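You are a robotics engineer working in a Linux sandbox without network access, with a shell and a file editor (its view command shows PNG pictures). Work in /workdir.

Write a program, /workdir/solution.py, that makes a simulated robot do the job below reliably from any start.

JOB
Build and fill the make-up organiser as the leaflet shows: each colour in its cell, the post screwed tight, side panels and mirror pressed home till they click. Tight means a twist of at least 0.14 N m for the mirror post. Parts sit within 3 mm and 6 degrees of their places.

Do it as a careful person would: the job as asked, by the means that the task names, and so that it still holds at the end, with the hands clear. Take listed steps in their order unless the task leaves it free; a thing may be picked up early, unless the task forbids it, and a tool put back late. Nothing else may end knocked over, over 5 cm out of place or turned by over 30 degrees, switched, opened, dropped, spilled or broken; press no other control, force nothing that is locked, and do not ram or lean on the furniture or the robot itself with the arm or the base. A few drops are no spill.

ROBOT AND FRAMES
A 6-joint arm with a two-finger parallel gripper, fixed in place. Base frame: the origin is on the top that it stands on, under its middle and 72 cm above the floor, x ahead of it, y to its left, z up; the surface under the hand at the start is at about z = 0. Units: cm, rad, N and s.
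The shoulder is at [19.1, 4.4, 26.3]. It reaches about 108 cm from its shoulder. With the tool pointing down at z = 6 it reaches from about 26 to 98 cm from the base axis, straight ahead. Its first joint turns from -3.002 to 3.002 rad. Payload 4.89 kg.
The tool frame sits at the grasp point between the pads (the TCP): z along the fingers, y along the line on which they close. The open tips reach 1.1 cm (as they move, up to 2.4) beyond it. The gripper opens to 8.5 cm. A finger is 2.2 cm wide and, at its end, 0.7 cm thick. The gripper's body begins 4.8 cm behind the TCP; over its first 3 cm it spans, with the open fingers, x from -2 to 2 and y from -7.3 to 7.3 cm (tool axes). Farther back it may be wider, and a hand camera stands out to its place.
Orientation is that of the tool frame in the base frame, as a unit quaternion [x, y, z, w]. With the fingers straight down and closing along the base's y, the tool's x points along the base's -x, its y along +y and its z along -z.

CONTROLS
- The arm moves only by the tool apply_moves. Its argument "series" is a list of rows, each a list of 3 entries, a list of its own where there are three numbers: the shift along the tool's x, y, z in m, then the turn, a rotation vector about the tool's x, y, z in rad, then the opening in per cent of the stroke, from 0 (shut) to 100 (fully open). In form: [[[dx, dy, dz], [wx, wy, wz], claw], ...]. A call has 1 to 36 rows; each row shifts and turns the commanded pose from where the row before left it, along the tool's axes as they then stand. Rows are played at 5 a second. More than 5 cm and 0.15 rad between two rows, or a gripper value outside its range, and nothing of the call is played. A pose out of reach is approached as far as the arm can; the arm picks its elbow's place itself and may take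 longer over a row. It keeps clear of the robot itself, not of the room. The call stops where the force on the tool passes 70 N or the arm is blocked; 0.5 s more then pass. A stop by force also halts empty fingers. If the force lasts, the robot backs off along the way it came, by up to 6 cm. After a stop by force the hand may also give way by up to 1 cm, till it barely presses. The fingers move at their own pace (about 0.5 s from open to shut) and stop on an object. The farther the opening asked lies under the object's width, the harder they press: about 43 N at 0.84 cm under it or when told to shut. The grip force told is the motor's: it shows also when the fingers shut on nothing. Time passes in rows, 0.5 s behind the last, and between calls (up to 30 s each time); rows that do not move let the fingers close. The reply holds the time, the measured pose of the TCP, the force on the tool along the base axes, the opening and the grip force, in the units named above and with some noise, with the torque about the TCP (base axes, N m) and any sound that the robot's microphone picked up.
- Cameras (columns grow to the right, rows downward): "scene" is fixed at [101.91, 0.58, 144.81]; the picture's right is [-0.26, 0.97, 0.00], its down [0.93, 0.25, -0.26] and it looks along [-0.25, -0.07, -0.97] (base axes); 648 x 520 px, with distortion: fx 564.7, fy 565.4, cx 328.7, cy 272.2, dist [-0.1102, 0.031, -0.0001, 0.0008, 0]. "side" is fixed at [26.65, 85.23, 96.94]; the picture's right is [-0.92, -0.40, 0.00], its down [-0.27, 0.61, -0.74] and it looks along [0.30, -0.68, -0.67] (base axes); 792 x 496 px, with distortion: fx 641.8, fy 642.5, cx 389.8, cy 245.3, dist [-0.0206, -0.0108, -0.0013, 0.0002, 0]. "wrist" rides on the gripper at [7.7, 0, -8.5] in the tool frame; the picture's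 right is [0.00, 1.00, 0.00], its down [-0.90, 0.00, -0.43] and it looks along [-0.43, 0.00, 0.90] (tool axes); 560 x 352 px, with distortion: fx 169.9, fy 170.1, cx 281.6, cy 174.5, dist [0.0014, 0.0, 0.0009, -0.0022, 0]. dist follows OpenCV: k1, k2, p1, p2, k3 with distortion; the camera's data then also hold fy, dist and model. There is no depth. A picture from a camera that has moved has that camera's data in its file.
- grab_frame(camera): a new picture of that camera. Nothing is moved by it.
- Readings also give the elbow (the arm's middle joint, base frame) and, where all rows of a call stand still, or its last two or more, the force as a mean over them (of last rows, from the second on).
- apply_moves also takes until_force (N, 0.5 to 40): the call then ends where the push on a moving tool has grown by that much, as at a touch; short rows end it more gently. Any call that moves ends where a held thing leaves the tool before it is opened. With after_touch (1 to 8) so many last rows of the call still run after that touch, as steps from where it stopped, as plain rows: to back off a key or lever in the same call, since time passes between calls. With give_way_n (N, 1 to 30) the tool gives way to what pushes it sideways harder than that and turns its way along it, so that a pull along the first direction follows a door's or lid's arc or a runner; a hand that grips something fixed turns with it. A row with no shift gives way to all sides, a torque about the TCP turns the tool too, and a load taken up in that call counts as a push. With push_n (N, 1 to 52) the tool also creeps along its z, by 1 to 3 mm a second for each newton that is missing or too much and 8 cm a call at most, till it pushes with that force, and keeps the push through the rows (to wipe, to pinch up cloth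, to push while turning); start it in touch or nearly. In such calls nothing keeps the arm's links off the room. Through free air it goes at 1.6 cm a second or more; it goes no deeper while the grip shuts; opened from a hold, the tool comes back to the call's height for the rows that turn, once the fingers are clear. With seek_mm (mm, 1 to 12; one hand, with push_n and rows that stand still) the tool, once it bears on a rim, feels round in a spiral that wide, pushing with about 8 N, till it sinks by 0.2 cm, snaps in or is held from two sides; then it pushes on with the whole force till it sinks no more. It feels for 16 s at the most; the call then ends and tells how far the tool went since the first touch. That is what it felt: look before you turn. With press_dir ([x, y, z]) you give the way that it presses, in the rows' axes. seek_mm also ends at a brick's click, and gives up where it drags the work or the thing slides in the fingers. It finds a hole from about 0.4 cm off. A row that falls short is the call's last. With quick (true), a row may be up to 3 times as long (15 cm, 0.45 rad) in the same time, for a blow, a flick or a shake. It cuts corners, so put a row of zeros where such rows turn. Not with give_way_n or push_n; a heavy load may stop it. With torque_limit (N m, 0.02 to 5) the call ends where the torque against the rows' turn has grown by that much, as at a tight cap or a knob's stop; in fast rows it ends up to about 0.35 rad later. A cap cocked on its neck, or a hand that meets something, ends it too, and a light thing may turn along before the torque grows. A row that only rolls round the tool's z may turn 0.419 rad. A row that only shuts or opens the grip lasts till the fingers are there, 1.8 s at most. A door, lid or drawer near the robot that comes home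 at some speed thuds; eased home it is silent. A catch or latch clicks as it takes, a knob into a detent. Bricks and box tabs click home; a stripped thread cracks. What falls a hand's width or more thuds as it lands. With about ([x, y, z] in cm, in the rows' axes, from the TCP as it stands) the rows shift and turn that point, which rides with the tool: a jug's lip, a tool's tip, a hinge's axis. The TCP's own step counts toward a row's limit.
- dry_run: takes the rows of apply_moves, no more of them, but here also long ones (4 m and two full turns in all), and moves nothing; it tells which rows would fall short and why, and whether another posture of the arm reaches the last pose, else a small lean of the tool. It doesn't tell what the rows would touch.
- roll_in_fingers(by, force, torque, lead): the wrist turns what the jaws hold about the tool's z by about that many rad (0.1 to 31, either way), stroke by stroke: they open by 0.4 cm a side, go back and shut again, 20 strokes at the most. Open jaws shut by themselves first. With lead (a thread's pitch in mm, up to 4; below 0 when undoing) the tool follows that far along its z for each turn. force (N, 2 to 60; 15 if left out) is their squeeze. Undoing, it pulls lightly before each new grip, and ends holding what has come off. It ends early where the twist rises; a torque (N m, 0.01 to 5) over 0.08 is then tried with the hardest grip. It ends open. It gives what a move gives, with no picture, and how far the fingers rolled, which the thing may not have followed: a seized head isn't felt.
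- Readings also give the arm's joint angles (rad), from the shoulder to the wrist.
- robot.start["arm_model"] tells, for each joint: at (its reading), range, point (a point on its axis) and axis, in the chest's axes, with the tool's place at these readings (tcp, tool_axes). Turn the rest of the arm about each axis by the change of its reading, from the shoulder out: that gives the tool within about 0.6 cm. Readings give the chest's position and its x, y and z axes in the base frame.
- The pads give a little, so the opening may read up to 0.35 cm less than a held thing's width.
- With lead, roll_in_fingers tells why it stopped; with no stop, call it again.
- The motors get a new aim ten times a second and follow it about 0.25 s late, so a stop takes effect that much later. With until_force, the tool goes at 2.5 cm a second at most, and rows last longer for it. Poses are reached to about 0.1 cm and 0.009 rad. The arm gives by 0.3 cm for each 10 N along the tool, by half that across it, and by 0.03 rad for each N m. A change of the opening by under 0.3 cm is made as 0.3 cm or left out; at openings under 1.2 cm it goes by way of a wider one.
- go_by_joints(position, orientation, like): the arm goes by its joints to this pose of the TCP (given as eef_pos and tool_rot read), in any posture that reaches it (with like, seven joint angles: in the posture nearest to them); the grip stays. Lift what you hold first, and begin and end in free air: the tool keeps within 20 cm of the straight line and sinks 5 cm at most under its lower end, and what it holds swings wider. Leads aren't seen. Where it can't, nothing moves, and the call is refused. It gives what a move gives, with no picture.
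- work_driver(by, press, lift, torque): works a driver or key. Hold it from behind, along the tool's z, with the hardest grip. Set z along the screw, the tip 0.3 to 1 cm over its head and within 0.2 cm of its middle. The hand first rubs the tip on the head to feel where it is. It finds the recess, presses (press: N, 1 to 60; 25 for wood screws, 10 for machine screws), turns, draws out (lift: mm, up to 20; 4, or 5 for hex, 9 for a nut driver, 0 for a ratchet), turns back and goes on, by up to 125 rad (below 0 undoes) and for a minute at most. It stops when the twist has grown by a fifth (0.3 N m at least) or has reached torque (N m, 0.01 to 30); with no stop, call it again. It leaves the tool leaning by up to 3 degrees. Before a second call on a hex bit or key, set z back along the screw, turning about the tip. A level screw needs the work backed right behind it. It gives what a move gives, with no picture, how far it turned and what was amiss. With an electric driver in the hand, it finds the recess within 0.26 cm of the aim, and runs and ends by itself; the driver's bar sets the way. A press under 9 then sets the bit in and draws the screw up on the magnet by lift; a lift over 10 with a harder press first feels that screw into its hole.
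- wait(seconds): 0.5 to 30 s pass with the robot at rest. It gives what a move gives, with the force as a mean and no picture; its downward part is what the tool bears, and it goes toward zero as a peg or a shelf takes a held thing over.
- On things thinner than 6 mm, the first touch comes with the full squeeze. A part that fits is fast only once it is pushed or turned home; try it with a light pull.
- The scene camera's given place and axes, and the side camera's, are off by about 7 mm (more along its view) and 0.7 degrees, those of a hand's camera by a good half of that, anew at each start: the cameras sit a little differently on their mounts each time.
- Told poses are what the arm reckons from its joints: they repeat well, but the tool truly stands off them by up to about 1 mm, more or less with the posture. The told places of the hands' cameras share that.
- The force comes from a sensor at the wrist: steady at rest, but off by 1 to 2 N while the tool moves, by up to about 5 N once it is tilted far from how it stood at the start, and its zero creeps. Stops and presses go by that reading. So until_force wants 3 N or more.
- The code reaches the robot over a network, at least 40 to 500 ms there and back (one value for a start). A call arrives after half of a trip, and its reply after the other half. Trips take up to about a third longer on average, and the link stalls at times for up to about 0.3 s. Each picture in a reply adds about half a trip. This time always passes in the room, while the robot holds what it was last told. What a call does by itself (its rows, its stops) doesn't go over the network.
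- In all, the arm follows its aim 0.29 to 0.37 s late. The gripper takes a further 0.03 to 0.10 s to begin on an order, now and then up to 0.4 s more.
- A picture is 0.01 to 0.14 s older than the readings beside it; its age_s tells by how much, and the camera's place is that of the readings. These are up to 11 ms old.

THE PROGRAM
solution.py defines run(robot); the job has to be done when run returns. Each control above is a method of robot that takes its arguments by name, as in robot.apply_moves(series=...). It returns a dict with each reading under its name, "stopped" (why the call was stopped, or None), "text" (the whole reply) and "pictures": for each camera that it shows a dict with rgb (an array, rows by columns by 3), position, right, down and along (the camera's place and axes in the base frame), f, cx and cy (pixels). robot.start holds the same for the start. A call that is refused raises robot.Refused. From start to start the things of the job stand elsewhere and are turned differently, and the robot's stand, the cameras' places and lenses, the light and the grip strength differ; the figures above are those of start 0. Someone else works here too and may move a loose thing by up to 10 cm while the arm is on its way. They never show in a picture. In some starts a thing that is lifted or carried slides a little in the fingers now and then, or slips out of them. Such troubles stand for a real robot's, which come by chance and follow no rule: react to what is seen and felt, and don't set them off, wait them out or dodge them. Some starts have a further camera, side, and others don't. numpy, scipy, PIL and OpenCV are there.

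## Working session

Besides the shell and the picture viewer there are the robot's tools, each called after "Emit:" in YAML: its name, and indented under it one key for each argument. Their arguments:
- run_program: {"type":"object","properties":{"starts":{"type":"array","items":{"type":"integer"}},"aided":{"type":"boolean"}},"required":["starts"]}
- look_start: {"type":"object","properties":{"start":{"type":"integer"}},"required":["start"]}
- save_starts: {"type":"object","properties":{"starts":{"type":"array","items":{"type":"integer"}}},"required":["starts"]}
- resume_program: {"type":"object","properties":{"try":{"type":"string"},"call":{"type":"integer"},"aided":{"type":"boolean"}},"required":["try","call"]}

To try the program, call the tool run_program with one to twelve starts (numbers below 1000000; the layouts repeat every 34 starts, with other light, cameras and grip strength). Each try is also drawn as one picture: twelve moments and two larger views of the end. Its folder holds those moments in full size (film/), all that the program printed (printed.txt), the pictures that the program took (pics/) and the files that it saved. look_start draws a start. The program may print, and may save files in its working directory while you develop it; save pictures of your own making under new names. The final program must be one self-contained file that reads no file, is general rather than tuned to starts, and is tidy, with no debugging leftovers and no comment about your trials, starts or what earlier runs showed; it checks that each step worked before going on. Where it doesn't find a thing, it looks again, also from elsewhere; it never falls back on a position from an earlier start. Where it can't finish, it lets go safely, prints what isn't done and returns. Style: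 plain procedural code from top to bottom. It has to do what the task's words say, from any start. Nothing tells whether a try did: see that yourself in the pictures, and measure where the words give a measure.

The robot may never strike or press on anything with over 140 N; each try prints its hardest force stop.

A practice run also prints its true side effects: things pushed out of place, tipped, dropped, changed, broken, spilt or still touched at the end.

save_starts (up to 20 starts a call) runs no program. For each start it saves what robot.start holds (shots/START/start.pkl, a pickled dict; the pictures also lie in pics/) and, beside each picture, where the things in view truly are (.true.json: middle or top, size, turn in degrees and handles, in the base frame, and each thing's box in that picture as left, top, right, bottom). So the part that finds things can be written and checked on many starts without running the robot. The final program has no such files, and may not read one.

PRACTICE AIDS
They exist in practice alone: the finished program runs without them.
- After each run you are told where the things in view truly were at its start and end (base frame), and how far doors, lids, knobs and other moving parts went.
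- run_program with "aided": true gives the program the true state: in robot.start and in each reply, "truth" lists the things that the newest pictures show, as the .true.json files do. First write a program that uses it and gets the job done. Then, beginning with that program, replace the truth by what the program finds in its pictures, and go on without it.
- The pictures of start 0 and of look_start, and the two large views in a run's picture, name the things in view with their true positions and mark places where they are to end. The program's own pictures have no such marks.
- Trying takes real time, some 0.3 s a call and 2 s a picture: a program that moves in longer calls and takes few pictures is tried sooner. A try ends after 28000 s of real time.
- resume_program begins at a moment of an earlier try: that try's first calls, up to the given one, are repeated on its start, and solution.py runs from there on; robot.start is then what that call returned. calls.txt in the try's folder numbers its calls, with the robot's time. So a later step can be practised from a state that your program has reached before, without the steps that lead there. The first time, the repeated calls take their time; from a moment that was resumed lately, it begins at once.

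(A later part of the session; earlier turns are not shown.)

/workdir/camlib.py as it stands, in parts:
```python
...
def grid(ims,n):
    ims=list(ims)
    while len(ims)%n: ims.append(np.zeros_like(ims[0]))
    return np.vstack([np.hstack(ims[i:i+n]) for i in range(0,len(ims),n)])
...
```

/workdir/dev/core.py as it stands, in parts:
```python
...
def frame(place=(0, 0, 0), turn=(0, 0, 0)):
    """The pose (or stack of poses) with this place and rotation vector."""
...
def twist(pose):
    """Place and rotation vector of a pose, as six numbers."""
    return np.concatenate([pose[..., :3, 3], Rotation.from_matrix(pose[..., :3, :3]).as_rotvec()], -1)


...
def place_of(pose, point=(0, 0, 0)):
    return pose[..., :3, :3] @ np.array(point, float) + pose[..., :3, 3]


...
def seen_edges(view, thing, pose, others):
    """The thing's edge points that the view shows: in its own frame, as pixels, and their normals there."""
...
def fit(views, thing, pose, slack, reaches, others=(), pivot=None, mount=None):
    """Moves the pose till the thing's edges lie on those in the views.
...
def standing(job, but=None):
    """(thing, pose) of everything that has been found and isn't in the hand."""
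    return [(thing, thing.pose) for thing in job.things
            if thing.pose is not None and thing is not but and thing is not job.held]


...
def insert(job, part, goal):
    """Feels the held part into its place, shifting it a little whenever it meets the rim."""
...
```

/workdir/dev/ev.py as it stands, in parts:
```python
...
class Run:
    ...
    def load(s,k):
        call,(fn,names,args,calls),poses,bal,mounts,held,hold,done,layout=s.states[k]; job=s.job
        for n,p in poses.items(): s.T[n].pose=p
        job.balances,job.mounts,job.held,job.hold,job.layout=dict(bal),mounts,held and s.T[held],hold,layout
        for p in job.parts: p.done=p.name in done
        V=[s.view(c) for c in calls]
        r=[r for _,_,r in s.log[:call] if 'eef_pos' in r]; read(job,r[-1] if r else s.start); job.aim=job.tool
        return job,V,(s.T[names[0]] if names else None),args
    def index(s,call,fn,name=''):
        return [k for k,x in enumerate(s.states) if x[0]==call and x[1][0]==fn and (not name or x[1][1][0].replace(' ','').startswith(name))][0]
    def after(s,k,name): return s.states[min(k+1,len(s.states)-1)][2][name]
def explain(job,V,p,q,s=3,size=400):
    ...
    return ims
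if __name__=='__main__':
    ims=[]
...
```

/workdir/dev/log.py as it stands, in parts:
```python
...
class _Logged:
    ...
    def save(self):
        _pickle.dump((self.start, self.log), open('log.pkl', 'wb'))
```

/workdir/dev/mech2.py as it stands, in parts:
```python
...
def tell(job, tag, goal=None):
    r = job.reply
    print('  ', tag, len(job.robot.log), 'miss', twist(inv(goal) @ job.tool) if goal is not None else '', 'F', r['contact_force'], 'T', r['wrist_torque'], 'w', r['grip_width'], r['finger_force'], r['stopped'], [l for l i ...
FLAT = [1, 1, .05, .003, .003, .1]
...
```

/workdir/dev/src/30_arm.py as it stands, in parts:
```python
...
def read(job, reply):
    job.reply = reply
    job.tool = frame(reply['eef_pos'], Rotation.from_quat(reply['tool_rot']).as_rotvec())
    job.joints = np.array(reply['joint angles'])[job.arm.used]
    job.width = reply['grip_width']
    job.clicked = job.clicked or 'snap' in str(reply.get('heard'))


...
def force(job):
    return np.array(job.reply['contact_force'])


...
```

```bash
cd /workdir/dev; cat > q5.py <<'E'
# every insertion: tool place in the estimated base frame relative to nominal, force in base frame
from ev import *
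import re
def inserts(run,n,want):
    R=Run(run,n); L=open('/workdir/runs/%03d_start%d/trace.txt'%(run,n)).read().split('\n')
    for l in L:
        m=re.match(r' *(\d+) +\d+  feel (8|3.5) short (\S+)',l)
        if not m: continue
        c=int(m.group(1)); st=[s for s in R.states if s[0]<=c and s[5]][-1]; nx=[s for s in R.states if s[0]>st[0]]
        name=st[5]
        if not re.search(want,name): continue
        k=R.states.index(st) if False else max(i for i,s in enumerate(R.states) if s is st)
        base=R.states[min(k+1,len(R.states)-1)][2]['base']; p=R.T[name]; r=R.log[c-1][2]
        T=frame(r['eef_pos'],Rotation.from_quat(r['tool_rot']).as_rotvec()); P=inv(base)@T@st[6]
        H=p.home@p.turns; H=H[norm(twist(inv(H)@P)[:,3:],axis=1).argmin()]
        d=P[:3,3]-H[:3,3]; a=twist(P@inv(H))[3:]; F=base[:3,:3].T@r['contact_force']; M=base[:3,:3].T@r['wrist_torque']
        print('%3d %3d %-19s d %6.2f %6.2f %5.2f  a %6.3f %6.3f %6.3f  F %5.1f %5.1f %5.1f  M %5.2f %5.2f %5.2f'%(n,c,name,*d,*a,*F,*M),'tool at',(inv(base)@T)[:3,3].round(1)-H[:3,3].round(1),'cam',(inv(base)@T)[:2,0].round(0))
if __name__=='__main__':
    for n in sys.argv[3:]: inserts(int(sys.argv[1]),int(n),sys.argv[2])
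E
python q5.py 14 'divider' 35 3 41 46 50 17 56 60 61 30 66 67
```

```text
 35  37 long divider        d   0.02  -0.03 -0.02  a  0.003  0.001 -0.005  F  -0.1   0.0   2.4  M  0.02 -0.16 -0.01 tool at [0.1 0.  3.8] cam [ 1. -0.]
 35  61 left short divider  d  -0.00  -0.08  0.47  a -0.014  0.005 -0.001  F  -0.6   0.4   3.9  M -0.58  0.03 -0.05 tool at [0.  1.9 4.4] cam [-0. -1.]
 35  89 right short divider d  -0.04   0.00  1.21  a  0.002  0.005  0.002  F  -0.6   3.5   1.3  M  0.06 -0.06 -0.02 tool at [ 0.  -1.9  5.1] cam [ 0. -1.]
  3  42 long divider        d   0.03  -0.01  1.14  a  0.003 -0.001 -0.000  F  -0.1   0.3   0.4  M -0.06 -0.02  0.01 tool at [0. 0. 5.] cam [ 1. -0.]
  3  66 left short divider  d  -0.00   0.01 -0.05  a  0.001 -0.002 -0.002  F  -0.2   0.1   0.1  M -0.04 -0.04  0.02 tool at [0.  1.9 3.9] cam [-0. -1.]
  3  89 right short divider d  -0.03   0.02  0.00  a -0.001 -0.004 -0.001  F   0.6   0.5   1.9  M -0.04 -0.04 -0.01 tool at [0.  1.9 3.9] cam [-0. -1.]
 41  66 long divider        d   0.01   0.03 -0.04  a  0.001 -0.003  0.004  F   0.4  -0.2  -0.3  M -0.01  0.06 -0.01 tool at [0.  0.  3.8] cam [1. 0.]
 41  90 left short divider  d   0.07   0.07 -0.02  a -0.000 -0.001  0.006  F  -0.4   0.8   0.4  M -0.11 -0.04  0.00 tool at [0.1 2.  3.9] cam [ 0. -1.]
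 41 118 right short divider d  -0.02   0.03  1.35  a -0.001 -0.002  0.004  F   0.1  -1.9   1.2  M -0.20 -0.13 -0.01 tool at [0. 2. 6.] cam [ 0. -1.]
 46  39 long divider        d   0.00   0.02  1.95  a  0.003  0.006  0.002  F   4.8   3.4   7.3  M  0.09  0.23 -0.00 tool at [0.  0.  5.9] cam [1. 0.]
 46  42 long divider        d   0.11   0.01 -0.02  a -0.003 -0.005  0.002  F   1.2   0.5   4.1  M  0.06 -0.14  0.02 tool at [0.  0.  3.9] cam [1. 0.]
 46  64 left short divider  d  -0.07  -0.02  0.03  a -0.002 -0.001  0.003  F   1.3  -0.6   0.4  M  0.08  0.09 -0.00 tool at [-0.1 -2.   3.9] cam [ 0. -1.]
 46  90 right short divider d  -0.06   0.09  2.02  a  0.000  0.005  0.002  F   1.7   1.1   4.8  M  0.04 -0.04 -0.03 tool at [ 0.  -1.8  5.9] cam [ 0. -1.]
 46  93 right short divider d   0.01   0.07  0.11  a  0.006  0.009  0.004  F  -1.5   1.9   2.4  M  0.12  0.05 -0.03 tool at [ 0.1 -1.9  4. ] cam [ 0. -1.]
 50  37 long divider        d  -0.03  -0.09  0.00  a  0.001  0.001  0.001  F   0.5   0.2   4.0  M -0.01 -0.28  0.01 tool at [-0.1 -0.1  3.8] cam [1. 0.]
 50  65 left short divider  d  -0.02  -0.03  1.18  a -0.003 -0.001 -0.003  F   0.1   0.2   0.4  M  0.01  0.01 -0.00 tool at [0.  1.8 5.1] cam [-0. -1.]
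 50  89 right short divider d  -0.11  -0.07  2.14  a -0.009 -0.002  0.000  F   1.8   1.2   7.7  M -0.04 -0.08  0.03 tool at [-0.1  1.9  6. ] cam [ 0. -1.]
 50  94 right short divider d   0.03  -0.01  2.08  a -0.007 -0.000  0.003  F   1.1   3.3   6.7  M -0.23 -0.04  0.07 tool at [0.  1.9 6. ] cam [ 0. -1.]
 50  98 right short divider d  -0.11  -0.04  2.17  a -0.004 -0.004  0.003  F   2.7  -1.5   3.4  M -0.07 -0.07  0.05 tool at [-0.1  1.9  6.1] cam [ 0. -1.]
 50 106 right short divider d  -0.01   0.08  1.23  a -0.001 -0.003  0.003  F  -0.1   0.6   0.6  M -0.07 -0.03  0.01 tool at [0.  2.  5.1] cam [ 0. -1.]
 17  38 long divider        d   0.01   0.05 -0.05  a  0.005 -0.001  0.003  F   1.8   1.0   9.7  M -0.01 -0.52  0.02 tool at [0.  0.  3.9] cam [1. 0.]
 17  60 left short divider  d   0.03   0.06 -0.04  a  0.006 -0.001 -0.003  F  -0.1   0.4   0.3  M -0.05 -0.02  0.01 tool at [0.  2.  3.8] cam [-0. -1.]
 17  85 right short divider d  -0.04  -0.01  2.00  a  0.002  0.004  0.004  F   1.6  -4.2   6.5  M  0.04 -0.09  0.01 tool at [ 0.  -1.9  6. ] cam [ 0. -1.]
 17  90 right short divider d   0.08   0.01  1.97  a  0.002  0.004  0.002  F  -0.6  -3.5   6.2  M  0.18  0.04  0.01 tool at [ 0.1 -1.9  6. ] cam [ 0. -1.]
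 17  94 right short divider d  -0.10   0.09  2.06  a  0.000 -0.002  0.002  F   2.5  -1.2   2.8  M  0.06 -0.11 -0.08 tool at [-0.1 -1.8  6.1] cam [ 0. -1.]
 17  99 right short divider d  -0.04   0.27  1.92  a  0.008  0.001  0.002  F   0.6  -0.4   4.4  M  0.25 -0.08 -0.04 tool at [ 0.  -1.6  5.9] cam [ 0. -1.]
 17 102 right short divider d  -0.02  -0.13 -0.01  a  0.001  0.000  0.002  F   2.3  -1.7   1.8  M -0.11 -0.09 -0.01 tool at [ 0. -2.  4.] cam [ 0. -1.]
 56  37 long divider        d   0.01   0.00 -0.05  a  0.002 -0.001  0.002  F  -0.2   0.5   0.7  M -0.04 -0.09  0.02 tool at [0.  0.  3.9] cam [1. 0.]
 56  60 left short divider  d  -0.02  -0.01 -0.04  a -0.000  0.005 -0.000  F  -0.8   0.4   1.5  M -0.06 -0.12  0.02 tool at [0.  1.9 3.8] cam [-0. -1.]
 56  83 right short divider d  -0.00  -0.02 -0.04  a  0.002 -0.004  0.003  F   0.5   1.3   3.2  M -0.18 -0.06  0.07 tool at [0.  1.9 4. ] cam [ 0. -1.]
 60  38 long divider        d  -0.02   0.02 -0.07  a  0.005  0.003  0.002  F   1.4   0.1   6.0  M  0.07 -0.28 -0.01 tool at [-0.1  0.   3.8] cam [1. 0.]
 60  62 left short divider  d  -0.09  -0.01 -0.02  a -0.001  0.003 -0.004  F   0.3  -0.3   1.8  M  0.00  0.06  0.00 tool at [-0.1  2.   3.9] cam [-0. -1.]
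 60  84 right short divider d  -0.04  -0.03  0.14  a -0.001  0.001  0.001  F   0.4   0.8   3.4  M -0.11  0.02 -0.01 tool at [ 0.  -1.9  4.1] cam [ 0. -1.]
 61  37 long divider        d  -0.04  -0.05 -0.04  a -0.003  0.001  0.003  F   1.1  -0.0   4.5  M -0.01  0.20 -0.00 tool at [-0.1  0.   3.7] cam [1. 0.]
 61  62 left short divider  d  -0.03   0.13  2.13  a  0.005  0.001  0.003  F   0.6   3.0   7.2  M  0.16  0.02  0.03 tool at [0.  2.  6.1] cam [ 0. -1.]
 61  66 left short divider  d   0.07   0.10  2.34  a -0.004  0.003  0.002  F  -1.0   4.1   4.8  M -0.20  0.12 -0.04 tool at [0.1 2.  6.2] cam [ 0. -1.]
 61  70 left short divider  d  -0.11  -0.04  2.04  a -0.004  0.001  0.002  F   0.6  -3.3   3.1  M -0.08  0.02 -0.01 tool at [-0.1  1.9  5.9] cam [ 0. -1.]
 61  74 left short divider  d   0.01   0.20  2.12  a  0.001 -0.002  0.002  F   1.3  -0.1   5.1  M  0.10 -0.02 -0.02 tool at [0.  2.1 6. ] cam [ 0. -1.]
 61  79 left short divider  d  -0.03  -0.21  1.13  a -0.016  0.004 -0.000  F  -1.2  -1.2   4.1  M -0.39  0.11 -0.04 tool at [0.  1.8 5. ] cam [-0. -1.]
 61 107 right short divider d  -0.01  -0.02  1.19  a -0.006 -0.001  0.006  F   0.3   0.3   0.4  M -0.03  0.05 -0.00 tool at [0.  1.9 5.2] cam [ 0. -1.]
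 30  37 long divider        d   0.00  -0.02 -0.01  a -0.000 -0.001 -0.000  F  -0.4   1.5   2.8  M -0.22  0.09  0.01 tool at [0.  0.  3.8] cam [ 1. -0.]
 30  60 left short divider  d  -0.06  -0.00 -0.03  a -0.007  0.001  0.003  F   0.4   0.8   4.2  M -0.18  0.03  0.01 tool at [ 0.  -1.9  3.9] cam [ 0. -1.]
 30  88 right short divider d  -0.05   0.02  1.52  a -0.001  0.005  0.002  F  -5.4  -0.1   1.9  M -0.13  0.06  0.00 tool at [0.  1.9 5.3] cam [ 0. -1.]
 66  42 long divider        d   0.04   0.06 -0.03  a -0.001 -0.001 -0.001  F   0.0   0.3   4.7  M  0.07 -0.23  0.03 tool at [0.  0.1 4. ] cam [ 1. -0.]
 66  66 left short divider  d  -0.00  -0.01 -0.04  a  0.001  0.003  0.003  F  -0.6   0.4   3.1  M  0.08 -0.17  0.01 tool at [0.  1.9 3.9] cam [ 0. -1.]
 66  88 right short divider d  -0.05   0.02 -0.05  a  0.000  0.005  0.004  F  -0.9  -0.5  -0.1  M  0.10 -0.15 -0.00 tool at [0.  1.9 3.9] cam [ 0. -1.]
 67  37 long divider        d   0.03   0.04 -0.08  a  0.003 -0.004 -0.001  F  -1.0   1.0   0.1  M -0.00 -0.01 -0.05 tool at [0.  0.  3.9] cam [ 1. -0.]
 67  62 left short divider  d  -0.06  -0.04  2.12  a -0.007  0.005 -0.001  F   1.1   0.8   4.8  M -0.11 -0.13 -0.02 tool at [0.  1.9 6. ] cam [-0. -1.]
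 67  67 left short divider  d   0.03   0.00  2.02  a -0.007  0.005  0.001  F  -0.0   2.6   4.3  M -0.12  0.04  0.00 tool at [0.  1.9 5.9] cam [ 0. -1.]
 67  72 left short divider  d  -0.21  -0.08  2.20  a -0.007  0.003  0.004  F  -0.1  -2.0   6.5  M  0.03  0.06  0.02 tool at [-0.2  1.9  6.1] cam [ 0. -1.]
 67  75 left short divider  d  -0.00   0.08  0.01  a  0.000  0.000 -0.003  F   3.5  -1.5   4.3  M  0.01 -0.09 -0.06 tool at [0.  2.  3.9] cam [-0. -1.]
 67  98 right short divider d   0.02  -0.04 -0.02  a -0.000 -0.001 -0.003  F   0.8   1.1   2.9  M -0.11 -0.01 -0.03 tool at [0.  1.9 3.9] cam [-0. -1.]
```

```bash
cd /workdir/dev; cat > q6.py <<'E'
from ev import *
import re
def hovers(run,n,want):
    R=Run(run,n)
    for k,s in enumerate(R.states):
        if s[1][0]=='follow_base' and s[5] and re.search(want,s[5]) and len(s[1][3])==1:
            job,V,_,_=R.load(k); job.base.pose=R.after(k,'base'); yield R,s[0],job,V,job.held
def held_fit(job,V,p,slack=(0.3,0.002,0.03,0.001,0.01,0.001),reaches=(0.3,0.15,0.15)):
    q,share=fit(V,p,job.tool@job.hold,slack,reaches,standing(job),job.tool)
    return q,share
if __name__=='__main__':
    ims=[]
    for n in sys.argv[3:]:
        for R,c,job,V,p in hovers(int(sys.argv[1]),int(n),sys.argv[2]):
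            q0=job.tool@job.hold; q,share=held_fit(job,V,p)
            d=inv(job.base.pose)[:3,:3]@(place_of(q)-place_of(q0)); t=twist(inv(job.tool)@q@inv(job.hold))
            print(n,c,p.name,'share %.2f'%share,'d',d.round(2),'tool',t[[0,2,4]].round(3),'n',len(seen_edges(V[0],p,q,standing(job))[0]))
            ims+=explain(job,V,p,q,3,500)
    save('/tmp/a.png',grid(ims[1::2][:8],4))
E
python q6.py 14 'short' 50 17 61 67 46 56
```

```text
50 55 left short divider share 0.57 d [-0.    0.05  0.  ] tool [-0.046 -0.002 -0.001] n 66
50 58 left short divider share 0.32 d [-0.    0.03  0.  ] tool [-0.031 -0.001 -0.001] n 66
50 82 right short divider share 0.34 d [-0.   -0.12 -0.  ] tool [0.114 0.001 0.001] n 67
50 85 right short divider share 0.40 d [-0.   -0.11 -0.  ] tool [0.11 0.   0.  ] n 67
17 55 left short divider share 0.15 d [-0.    0.41  0.  ] tool [-0.403  0.    -0.001] n 98
17 58 left short divider share 0.08 d [-0.    0.04 -0.  ] tool [-0.043  0.    -0.   ] n 105
17 78 right short divider share 0.26 d [-0.   0.1 -0. ] tool [-0.097  0.     0.   ] n 65
17 81 right short divider share 0.31 d [-0.    0.09 -0.  ] tool [-0.086  0.001  0.   ] n 63
61 54 left short divider share 0.27 d [ 0.    0.24 -0.  ] tool [-0.241  0.002 -0.001] n 65
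61 57 left short divider share 0.26 d [-0.    0.38 -0.  ] tool [-0.373  0.    -0.001] n 64
61 96 right short divider share 0.31 d [ 0.    0.06 -0.  ] tool [-0.058  0.001 -0.   ] n 70
61 100 right short divider share 0.29 d [ 0.   -0.05 -0.  ] tool [ 0.053  0.    -0.   ] n 68
67 55 left short divider share 0.49 d [-0.   -0.05 -0.  ] tool [ 0.056  0.001 -0.   ] n 67
67 58 left short divider share 0.58 d [-0.   -0.06 -0.  ] tool [ 0.066  0.001 -0.   ] n 67
67 92 right short divider share 0.18 d [-0.    0.05  0.  ] tool [-0.055 -0.     0.   ] n 69
67 95 right short divider share 0.49 d [-0.    0.03  0.  ] tool [-0.039 -0.     0.001] n 66
46 59 left short divider share 0.45 d [-0.    0.03  0.  ] tool [-0.024 -0.    -0.001] n 52
46 62 left short divider share 0.50 d [-0.    0.08  0.  ] tool [-0.08  0.   -0.  ] n 49
46 82 right short divider share 0.30 d [-0.   -0.04  0.  ] tool [ 0.046  0.    -0.001] n 51
46 85 right short divider share 0.64 d [ 0.   -0.04  0.  ] tool [ 0.046  0.002 -0.001] n 55
56 55 left short divider share 0.18 d [-0.    0.36 -0.  ] tool [-0.354  0.001 -0.001] n 98
56 58 left short divider share 0.40 d [-0.    0.06 -0.  ] tool [-0.056  0.002 -0.   ] n 101
56 78 right short divider share 0.15 d [-0.    0.42 -0.  ] tool [-0.409  0.001 -0.002] n 97
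56 81 right short divider share 0.12 d [-0.    0.43 -0.  ] tool [-0.429  0.001 -0.002] n 96
```

View /tmp/a.png

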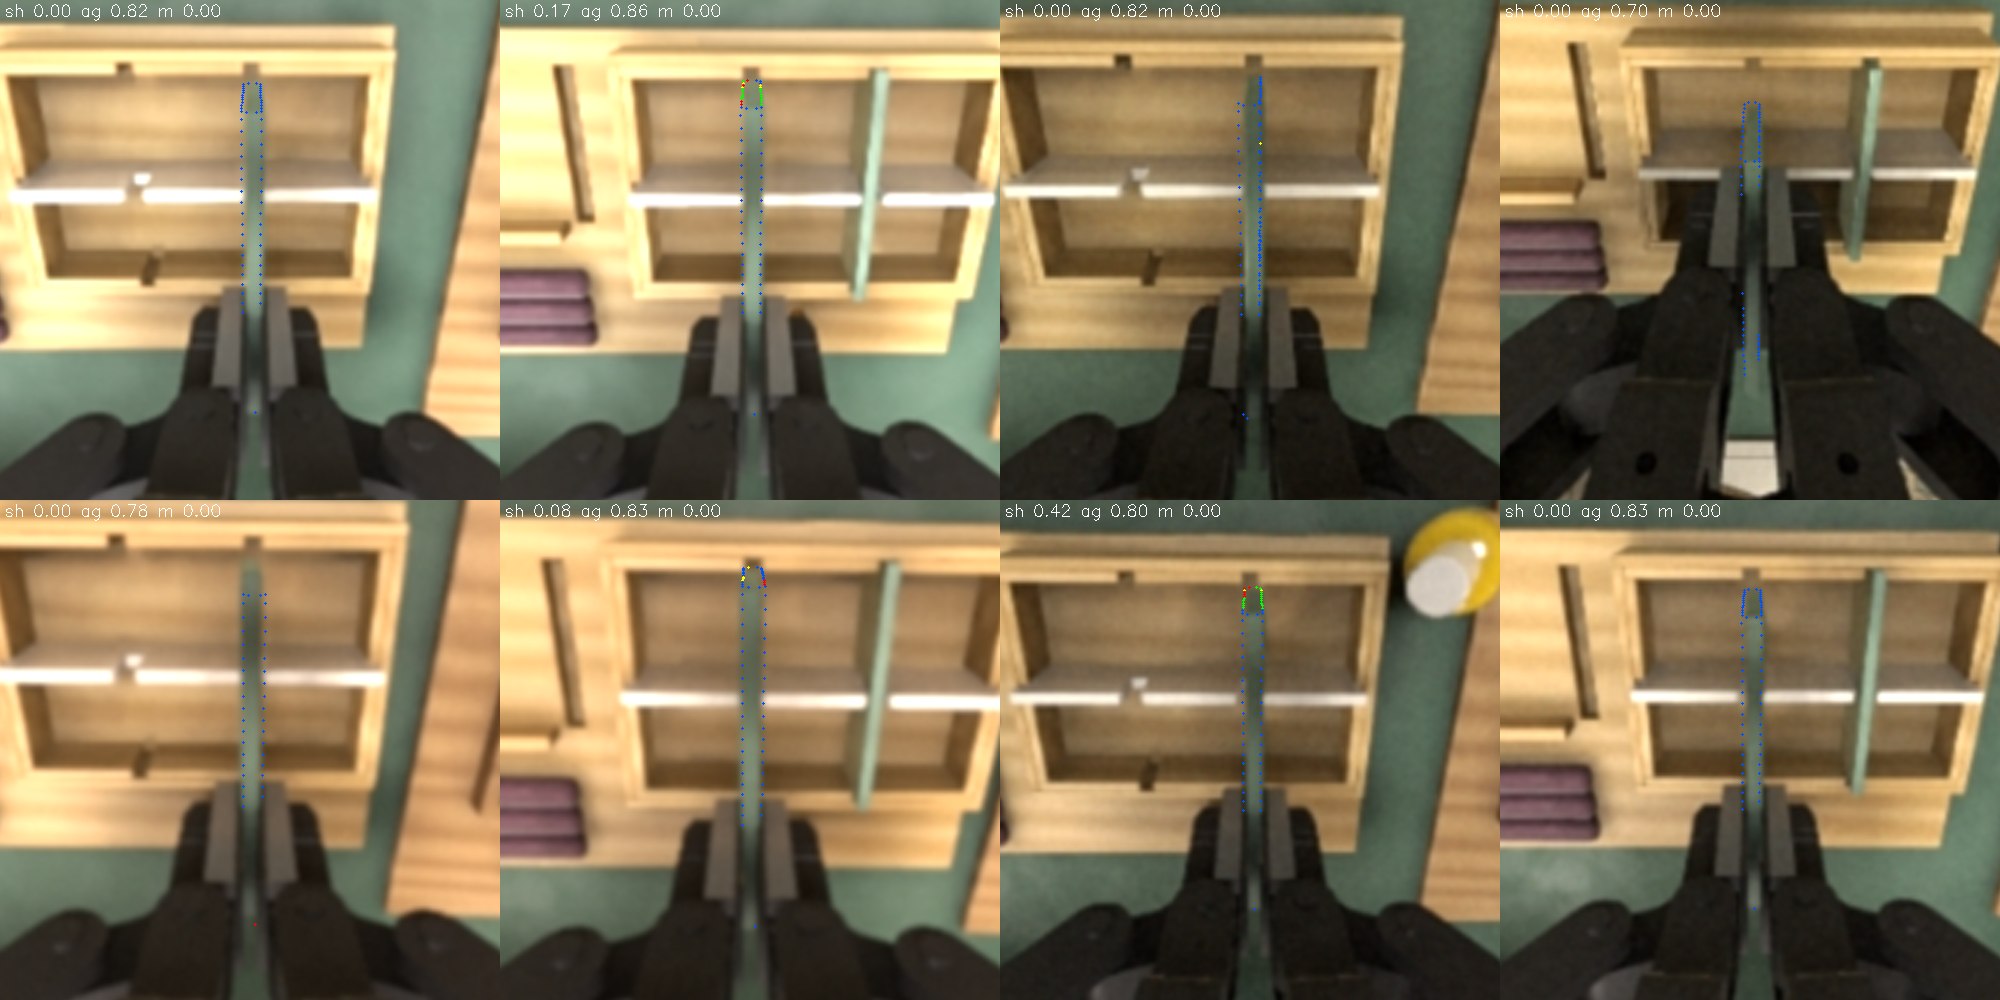

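```bash
cd /workdir/dev; python q5.py 14 'drawer' 35 3 41 46 50 17 56 60 61 30 66 67 | cut -c1-135;  python q5.py 14 'panel' 35 3 46 17 60 67 | cut -c1-135
```

```text
 35 180 drawer              d   0.01  -2.69  0.12  a  0.000  0.003 -0.001  F  -1.8  -0.5  -1.0  M  0.02 -0.08  0.01 tool at [ 0.  -4.4 
  3 209 drawer              d  -0.01  -2.65  0.12  a -0.002 -0.000  0.000  F  -0.5  -0.5   0.0  M  0.07 -0.07  0.02 tool at [ 0.  -4.3 
 41 209 drawer              d  -0.00  -2.58  0.23  a  0.001 -0.001 -0.001  F   0.1   0.4  -0.9  M -0.05 -0.01 -0.01 tool at [ 0.  -4.3 
 46 238 drawer              d   0.04  -2.61  0.19  a  0.002  0.002 -0.004  F   0.2  -1.1  -0.8  M  0.12  0.04 -0.00 tool at [ 0.  -4.3 
 50 203 drawer              d   0.03  -5.37  0.30  a -0.005  0.001  0.002  F  -0.1  -4.0  -0.6  M -0.29  0.04  0.15 tool at [ 0.  -7.  
 50 208 drawer              d   0.16  -5.21  0.25  a  0.004  0.002 -0.000  F   1.3  -3.4  -0.2  M -0.08  0.06  0.08 tool at [ 0.2 -6.9 
 50 211 drawer              d  -0.12  -5.36  0.28  a  0.004  0.002 -0.002  F   0.1  -0.3  -0.1  M -0.13  0.00  0.03 tool at [-0.1 -7.1 
 50 215 drawer              d   0.00  -5.36  0.19  a -0.000  0.004 -0.000  F   0.6  -2.7   0.5  M -0.22  0.06  0.10 tool at [ 0.  -7.1 
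 50 219 drawer              d   0.05  -5.31  0.41  a -0.000  0.004 -0.000  F  -0.3  -2.3   0.0  M -0.16  0.05  0.11 tool at [ 0.1 -7.  
 50 225 drawer              d   0.02  -5.48  0.28  a -0.001  0.001  0.002  F   1.0  -2.3   0.2  M -0.21  0.06  0.07 tool at [ 0.  -7.2 
 50 253 drawer              d   0.03  -5.51  0.31  a -0.002 -0.003 -0.002  F  -0.6  -3.8  -0.1  M -0.23  0.05  0.17 tool at [ 0.  -7.2 
 50 256 drawer              d   0.15  -2.59  0.27  a  0.004 -0.005 -0.003  F   0.1   0.6  -0.1  M -0.06  0.01  0.02 tool at [ 0.1 -4.3 
 17 215 drawer              d   0.03  -2.66  0.14  a -0.000 -0.005  0.003  F  -0.3  -1.0  -0.3  M  0.13 -0.04 -0.02 tool at [ 0.  -4.4 
 56 172 drawer              d   0.01  -2.63  0.16  a  0.000 -0.001  0.003  F  -0.8  -0.2   0.3  M  0.03 -0.11  0.01 tool at [ 0.  -4.3 
 60 190 drawer              d  -0.01  -4.93  0.16  a -0.001  0.005  0.003  F  -0.9  -1.0  -0.2  M  0.08  0.08  0.05 tool at [ 0.  -6.6 
 60 194 drawer              d   0.17  -5.43  0.27  a -0.001  0.005 -0.001  F   1.1  -1.9  -0.8  M  0.01  0.15 -0.07 tool at [ 0.2 -7.1 
 60 202 drawer              d  -0.12  -4.79  0.21  a -0.004  0.003 -0.001  F   2.5  -0.9  -0.1  M -0.04 -0.06 -0.08 tool at [-0.1 -6.5 
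 60 205 drawer              d  -0.05  -2.60  0.06  a -0.001  0.005  0.000  F   0.7   0.1  -0.3  M -0.02  0.12  0.02 tool at [ 0.  -4.3 
 61 208 drawer              d  -0.04  -2.65  0.21  a -0.004 -0.004 -0.005  F  -0.1  -0.1  -0.7  M  0.01 -0.02  0.00 tool at [-0.1 -4.3 
 30 188 drawer              d  -0.05  -2.67  0.20  a  0.000 -0.003  0.009  F  -0.1   0.1   0.8  M -0.01 -0.01  0.01 tool at [ 0.  -4.5 
 66 195 drawer              d   0.05  -5.36  0.33  a  0.002 -0.000  0.004  F   0.1  -7.5  -0.5  M  0.15 -0.14  0.15 tool at [ 0.1 -7.1 
 66 200 drawer              d   0.15  -5.26  0.30  a  0.001 -0.002 -0.002  F  -0.1  -6.4   0.1  M  0.13 -0.17 -0.07 tool at [ 0.1 -7.  
 66 204 drawer              d  -0.11  -5.27  0.34  a -0.000  0.000  0.002  F  -0.8  -3.9  -0.4  M  0.12 -0.12  0.11 tool at [-0.1 -7.  
 66 207 drawer              d   0.02  -2.64  0.15  a  0.002  0.001 -0.000  F  -0.8  -0.9  -0.5  M  0.16 -0.14 -0.01 tool at [ 0.  -4.4 
 67 214 drawer              d   0.04  -3.85  0.22  a  0.003 -0.003 -0.000  F   0.8  -0.2  -0.7  M  0.02  0.02 -0.02 tool at [ 0.  -5.6 
 67 217 drawer              d   0.19  -2.59  0.20  a  0.003 -0.003  0.001  F  -0.3  -0.6  -0.7  M  0.06  0.02  0.02 tool at [ 0.2 -4.3 
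 35 111 left side panel     d  -0.05  -0.03  0.07  a -0.004  0.003  0.002  F   0.2   0.1   2.4  M  0.09 -0.05 -0.02 tool at [ 0.  -0.1 
 35 134 right side panel    d  -0.05   0.00  1.91  a -0.003 -0.000 -0.001  F  -0.2  -0.4   5.1  M  0.07 -0.06 -0.03 tool at [-0.1 -0.1 
 35 158 top panel           d   0.02  -0.05  0.04  a -0.000  0.001 -0.001  F   1.4  -0.1   6.6  M  0.25 -0.07 -0.05 tool at [0.1 0.  2.
  3 114 left side panel     d  -0.01  -0.07  0.57  a -0.005 -0.001  0.003  F   1.5   2.1   7.3  M -0.16 -0.12  0.06 tool at [ 0.  -0.1 
  3 118 left side panel     d   0.08  -0.05  0.60  a -0.002  0.000  0.001  F  -0.1   1.3   2.9  M -0.11 -0.06  0.02 tool at [ 0.1 -0.1 
  3 122 left side panel     d  -0.08  -0.12  0.65  a  0.000 -0.005  0.001  F   2.6   1.8   3.9  M  0.01 -0.14  0.00 tool at [-0.1 -0.1 
  3 125 left side panel     d   0.03  -0.01  0.09  a -0.002  0.000  0.001  F   0.6  -0.1   5.6  M  0.09 -0.05  0.02 tool at [0. 0. 6.] 
  3 149 right side panel    d  -0.04  -0.03  0.58  a -0.001  0.003  0.001  F   0.4  -0.1   3.2  M  0.01 -0.06  0.01 tool at [0.  0.  6.
  3 153 right side panel    d   0.05  -0.04  0.59  a -0.004 -0.000  0.001  F   0.3  -2.3   3.0  M -0.07 -0.16  0.00 tool at [0.1 0.  6.
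  3 157 right side panel    d  -0.20  -0.01  0.77  a -0.003  0.002  0.002  F  -0.4   0.8   2.9  M -0.06 -0.06  0.03 tool at [-0.2  0.  
  3 161 right side panel    d  -0.06   0.07  0.71  a -0.004 -0.000  0.001  F   0.6  -2.9   3.2  M  0.03 -0.10  0.01 tool at [-0.1  0.1 
  3 165 right side panel    d  -0.03  -0.11  0.09  a -0.001  0.001 -0.001  F   1.1   0.4   5.4  M  0.06 -0.07 -0.01 tool at [ 0.  -0.1 
  3 186 top panel           d   0.03   0.01  0.02  a  0.003 -0.001 -0.001  F   0.2  -0.2   2.2  M  0.06 -0.11  0.02 tool at [0.1 0.  2.
 46 118 left side panel     d  -0.01  -0.08  0.08  a  0.000 -0.002  0.000  F   1.5  -0.2   8.3  M  0.07 -0.06 -0.01 tool at [0. 0. 6.] 
 46 141 right side panel    d  -0.04  -0.04  0.54  a -0.001  0.002  0.000  F   2.6   1.2   8.7  M -0.00  0.01  0.03 tool at [ 0.  -0.1 
 46 145 right side panel    d   0.06  -0.04  0.54  a  0.001  0.004  0.000  F   0.5   0.4   3.7  M  0.01  0.01  0.04 tool at [ 0.1 -0.1 
 46 149 right side panel    d  -0.21  -0.03  0.72  a  0.001  0.004  0.000  F   1.4  -0.3   4.3  M  0.18  0.11 -0.00 tool at [-0.2 -0.1 
 46 153 right side panel    d  -0.01   0.06  0.50  a  0.005  0.002  0.000  F   0.8  -1.1   3.0  M  0.09  0.00  0.01 tool at [ 0.  -0.1 
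 46 157 right side panel    d  -0.03  -0.15  0.62  a  0.001  0.002  0.000  F   1.6   0.9   2.7  M -0.03  0.11  0.03 tool at [ 0.  -0.2 
 46 163 right side panel    d  -0.01  -0.04  0.02  a  0.003  0.004  0.000  F   0.8   0.3   6.2  M  0.03  0.00  0.01 tool at [ 0.  -0.1 
 46 186 top panel           d   0.04  -0.09  1.52  a  0.006  0.005  0.001  F   2.4  -0.6   8.0  M  0.24  0.04 -0.01 tool at [ 0.1 -0.1 
 46 214 top panel           d  -0.01   0.02  0.03  a  0.000 -0.002  0.000  F   1.3   0.4   2.6  M -0.08  0.18  0.02 tool at [0.  0.  2.
 17 130 left side panel     d   0.02  -0.03  0.08  a -0.001  0.001  0.002  F   1.2   0.2   7.6  M  0.10 -0.11  0.01 tool at [0. 0. 6.] 
 17 153 right side panel    d   0.00  -0.06  0.57  a  0.000  0.001  0.003  F  -0.0  -2.1   7.8  M  0.05 -0.06 -0.02 tool at [0.  0.  6.
 17 158 right side panel    d   0.11  -0.03  0.59  a  0.001  0.003  0.003  F  -0.5  -2.8   7.3  M  0.13 -0.09 -0.06 tool at [0.1 0.  6.
 17 163 right side panel    d  -0.17   0.00  0.76  a -0.002 -0.000  0.004  F   0.7   1.4   8.2  M -0.03 -0.21  0.03 tool at [-0.2  0.  
 17 167 right side panel    d   0.02   0.14  0.71  a  0.004 -0.001  0.003  F   0.3  -0.5   5.6  M  0.13 -0.13 -0.03 tool at [0.  0.1 6.
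 17 171 right side panel    d   0.03  -0.14  0.06  a  0.001 -0.002  0.003  F   0.4  -0.1   5.6  M  0.07 -0.17 -0.01 tool at [ 0.  -0.1 
 17 191 top panel           d   0.00   0.02  0.01  a -0.002 -0.005  0.004  F  -0.3  -0.3   3.1  M  0.01 -0.23  0.03 tool at [0.1 0.  2.
 60 107 left side panel     d  -0.06  -0.07  0.10  a -0.005  0.001 -0.002  F   0.7   0.1   4.7  M  0.01  0.06  0.00 tool at [-0.1 -0.1 
 60 131 right side panel    d   0.03  -0.02  0.81  a -0.002 -0.000 -0.002  F   1.4  -0.9   7.0  M  0.11  0.01 -0.03 tool at [ 0.  -0.1 
 60 135 right side panel    d   0.16   0.01  0.78  a -0.004  0.000 -0.000  F   0.4  -0.6   3.5  M  0.08  0.03 -0.02 tool at [ 0.2 -0.1 
 60 141 right side panel    d   0.01  -0.00 -0.00  a -0.005 -0.001 -0.000  F   1.7  -1.6  -3.1  M -0.05 -0.04  0.07 tool at [ 0.  -0.1 
 60 161 top panel           d  -0.01  -0.03 -0.07  a -0.005  0.006  0.005  F   0.7  -0.6   1.2  M  0.03  0.11  0.02 tool at [0. 0. 2.] 
 67 122 left side panel     d   0.06  -0.04  0.68  a -0.004 -0.003  0.005  F   1.2   1.5   7.0  M -0.09 -0.16  0.07 tool at [0.  0.  6.
 67 126 left side panel     d   0.17  -0.04  0.71  a -0.001 -0.001  0.005  F   0.3   0.4   2.4  M -0.00 -0.03  0.03 tool at [0.2 0.  6.
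 67 131 left side panel     d  -0.13  -0.00  0.76  a  0.002 -0.000  0.003  F   0.8   2.3   7.8  M -0.11 -0.07  0.04 tool at [-0.1  0.  
 67 135 left side panel     d   0.06   0.13  0.07  a  0.002 -0.000  0.003  F   1.0   0.7   4.9  M -0.02 -0.04  0.01 tool at [0.1 0.1 6.
 67 157 right side panel    d   0.06  -0.02  0.05  a  0.001 -0.001 -0.002  F   0.7   0.3   2.7  M  0.01 -0.06 -0.00 tool at [ 0.1 -0.1 
 67 186 top panel           d  -0.03  -0.03  0.04  a -0.002 -0.002  0.001  F  -0.1   0.6  -0.5  M -0.03 -0.01  0.01 tool at [-0.1  0.  
```

```bash
cd /workdir/runs; sed -n '1,200p' 014_start41/trace.txt | awk '$1>=33 && $1<=70' | cut -c1-130; python - <<'E'
import sys; sys.path.insert(0,'/workdir/dev')
from ev import *
R=Run(14,41)
for i in range(38,48):
    n,kw,r=R.log[i]; print(i+1,n,len(kw.get('series',[])),r.get('eef_pos'),r.get('grip_width'),r.get('stopped'),r.get('heard'),[ (t['centre'],t['tilt']) for t in r.get('truth') or [] if t['name']=='long divider'])
E
echo; awk '$1>=140 && $1<=175' 014_start66/trace.txt | cut -c1-130; echo;  awk '$1>=325 && $1<=352' 014_start60/trace.txt | cut -c1-130
```

```text
  33    91  find left board 0.31  [-28.77  -3.1    0.01]  2s
  33    91  find left board 0.39 [0.01 3.14] [-28.77  -3.1    0.01]  2s
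  33    91  find long divider 0.60  [-28.9    7.36   0.82]  1s
  33    91  find left short divider 0.44  [-37.29  -0.34   0.83]  6s
  33    91  find right short divider 0.36  [-20.08  -0.13   1.04]  7s
  33    91  find red bottle 0.59  [-28.66 -13.67   0.91]  3s
  33    91  find pink bottle 0.34  [-31.78  -0.14   0.84]  6s
  33    91  find orange bottle 0.38  [-13.88 -12.68   2.14] up -0.29 7s
  33    91  find blue bottle 0.60  [-25.86  -0.14   1.12]  3s
  33    91  find teal bottle 0.52  [-37.26 -16.12   0.9 ]  7s
  33    91  find yellow bottle 0.50  [-25.61  -6.52   0.89]  7s
  33    91  find right board 0.36  [31.9  -1.51 -0.01]  3s
  33    91  find left side panel 0.58  [22.91 -1.77  0.85]  1s
  33    91  find right side panel 0.43  [27.85 -1.67  0.85]  8s
  33    91  find mirror post 0.59  [23.15  8.25  0.85]  1s
  33    91  find mirror 0.43  [36.64  8.54  0.84]  11s
  33    91  find top panel 0.55  [ 20.43 -15.62   0.86]  4s
  33    91  find drawer 0.28  [ 35.7  -15.45   4.34] up -1.00 10s
  33    91  find brush cup 0.64  [44.9  -6.02  0.57] up 0.96 3s
  33    91  find ring dish 0.62  [33.56 -1.46  0.85]  2s
  38   143  find drawer 0.33 [0.39 3.11] [ 35.45 -14.92   0.83]  5s
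  38   143  plan 0.18 final 0 0 [0.  0.  1.4] 0s
  42   159  find long divider 0.63 [0.08 0.01] [-28.97   7.4    0.82]  1s
  42   159  plan 0.15 final 0 0 [0.  0.  1.4] 0s
  44   168  feel 6 short 0.05 miss [-0.06 -0.07  0.05] F [-0.4  0.1  0.5] 
  45   169  took True 0.4 37.0
  46   172 !! advance it slipped out of the fingers
  51   182  find long divider 0.63 [2.46 0.  ] [-29.     7.36   0.84]  1s
  51   182  plan 0.19 final 0 0 [0.  0.  1.4] 0s
  55   191  find long divider 0.68 [0.06 0.  ] [-28.98   7.42   0.84]  1s
  55   191  plan 0.15 final 0 0 [0.  0.  1.4] 0s
  57   200  feel 6 short 0.05 miss [-0.04  0.02  0.05] F [-0.7 -0.2 -0.1] 
  58   202  took True 0.4 37.4
  61   208  base True [ 0.01  0.01 -0.01]
  64   212  base True [-0.   -0.03 -0.01]
  66   220  feel 8 short 0.11 miss [-0.02 -0.02  0.11] F [ 0.1  0.7 -0.3] 
39 apply_moves 26 [80.23, -36.59, 10.64] 8.52 None None [([76.0, -40.7, 2.4], 0)]
40 grab_frame 0 None None None None [([76.0, -40.7, 2.4], 0)]
41 apply_moves 4 [75.9, -40.76, 10.65] 8.52 None None [([76.0, -40.7, 2.4], 0)]
42 grab_frame 0 None None None None [([76.0, -40.7, 2.4], 0)]
43 apply_moves 2 [75.95, -40.86, 9.61] 1.72 None None [([76.0, -40.7, 2.4], 0)]
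44 apply_moves 18 [75.94, -40.84, 4.7] 1.72 None None [([76.0, -40.7, 2.4], 0)]
45 apply_moves 1 [75.99, -40.79, 4.71] 0.4 None None [([76.0, -40.7, 2.4], 0)]
46 apply_moves 6 [75.95, -40.88, 7.18] 0.0 stopped in row 6: the held thing left the tool; the commanded pose is now the measured one None [([76.0, -40.7, 2.4], 1)]
47 apply_moves 6 [75.93, -40.95, 16.98] 0.0 None None [([76.0, -40.7, 2.4], 1)]
48 apply_moves 6 [77.8, -47.92, 8.85] 8.52 None None [([76.0, -40.7, 2.4], 1)]

 141   314 == right side panel done
 141   314  plan 0.22 final 12 0 [0.   0.   0.15] 0s
 145   322  base True [0.03 0.02 0.  ]
 145   322  find top panel 0.61 [0.14 0.02] [ 18.38 -13.65   0.84] up 0.98 1s
 145   322  plan 0.21 final 11 0 [0.   0.   0.15] 0s
 147   330  feel 6 short 0.01 miss [0.   0.04 0.01] F [ 0.3  0.3 -0.2] snap
 150   336 !! take the fingers did not close on it as they should
 155   344  base True [0.01 0.02 0.01]
 155   344  find top panel 0.67 [8.72 0.21] [  9.71 -12.04  -0.03]  2s
 155   344  plan 0.20 final 0 0 [0.   0.   0.15] 0s
 159   353  base True [-0.03 -0.02  0.  ]
 159   353  find top panel 0.67 [0.01 0.  ] [  9.74 -12.03  -0.02]  1s
 159   353  plan 0.17 final 0 0 [0.   0.   0.15] 0s
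 161   360  feel 6 short 0.05 miss [0.   0.11 0.05] F [ 0.6 -0.3 -0.3] snap
 162   362  took True 5.8 43.2
 165   367  base True [ 0.06  0.01 -0.02]
 168   370  base True [-0.04 -0.   -0.  ]
 170   376  feel 8 short 0.17 miss [-0.01 -0.    0.17] F [-0.6  1.2  3.3] 

 327   575 == teal bottle on
 327   575  plan 1.64 final 30 60 [0.95 0.   5.45] 0s
 331   581  base True [ 0.01  0.01 -0.02]
 331   581  find teal bottle 0.57 [0.1  0.01] [ -5.86 -12.73   1.49] up 0.00 1s
 331   581  plan 1.67 final 30 60 [0.95 0.   5.45] 0s
 335   590  feel 6 short 0.53 miss [0.03 0.03 0.21] F [ 1.3 -0.1  3.6] 
 336   592 !! take the fingers met something on their way
 341   599  base True [-0.01  0.05  0.03]
 341   599  find teal bottle 0.46 [0.04 0.01] [ -5.84 -12.73   1.51] up 0.00 4s
 341   599  plan 1.71 final 30 60 [0.52 0.   4.6 ] 0s
 345   609  base True [-0.01 -0.06 -0.03]
 345   609  find teal bottle 0.52 [0.07 0.01] [ -5.85 -12.75   1.51] up 0.00 4s
 345   609  plan 1.67 final 30 60 [0.52 0.   4.6 ] 0s
 347   619  feel 6 short -0.01 miss [0.03 0.12 0.03] F [-0.5 -0.2  0. ] 
 348   620  took True 1.52 36.5
 351   627  base True [0.07 0.02 0.04]
```

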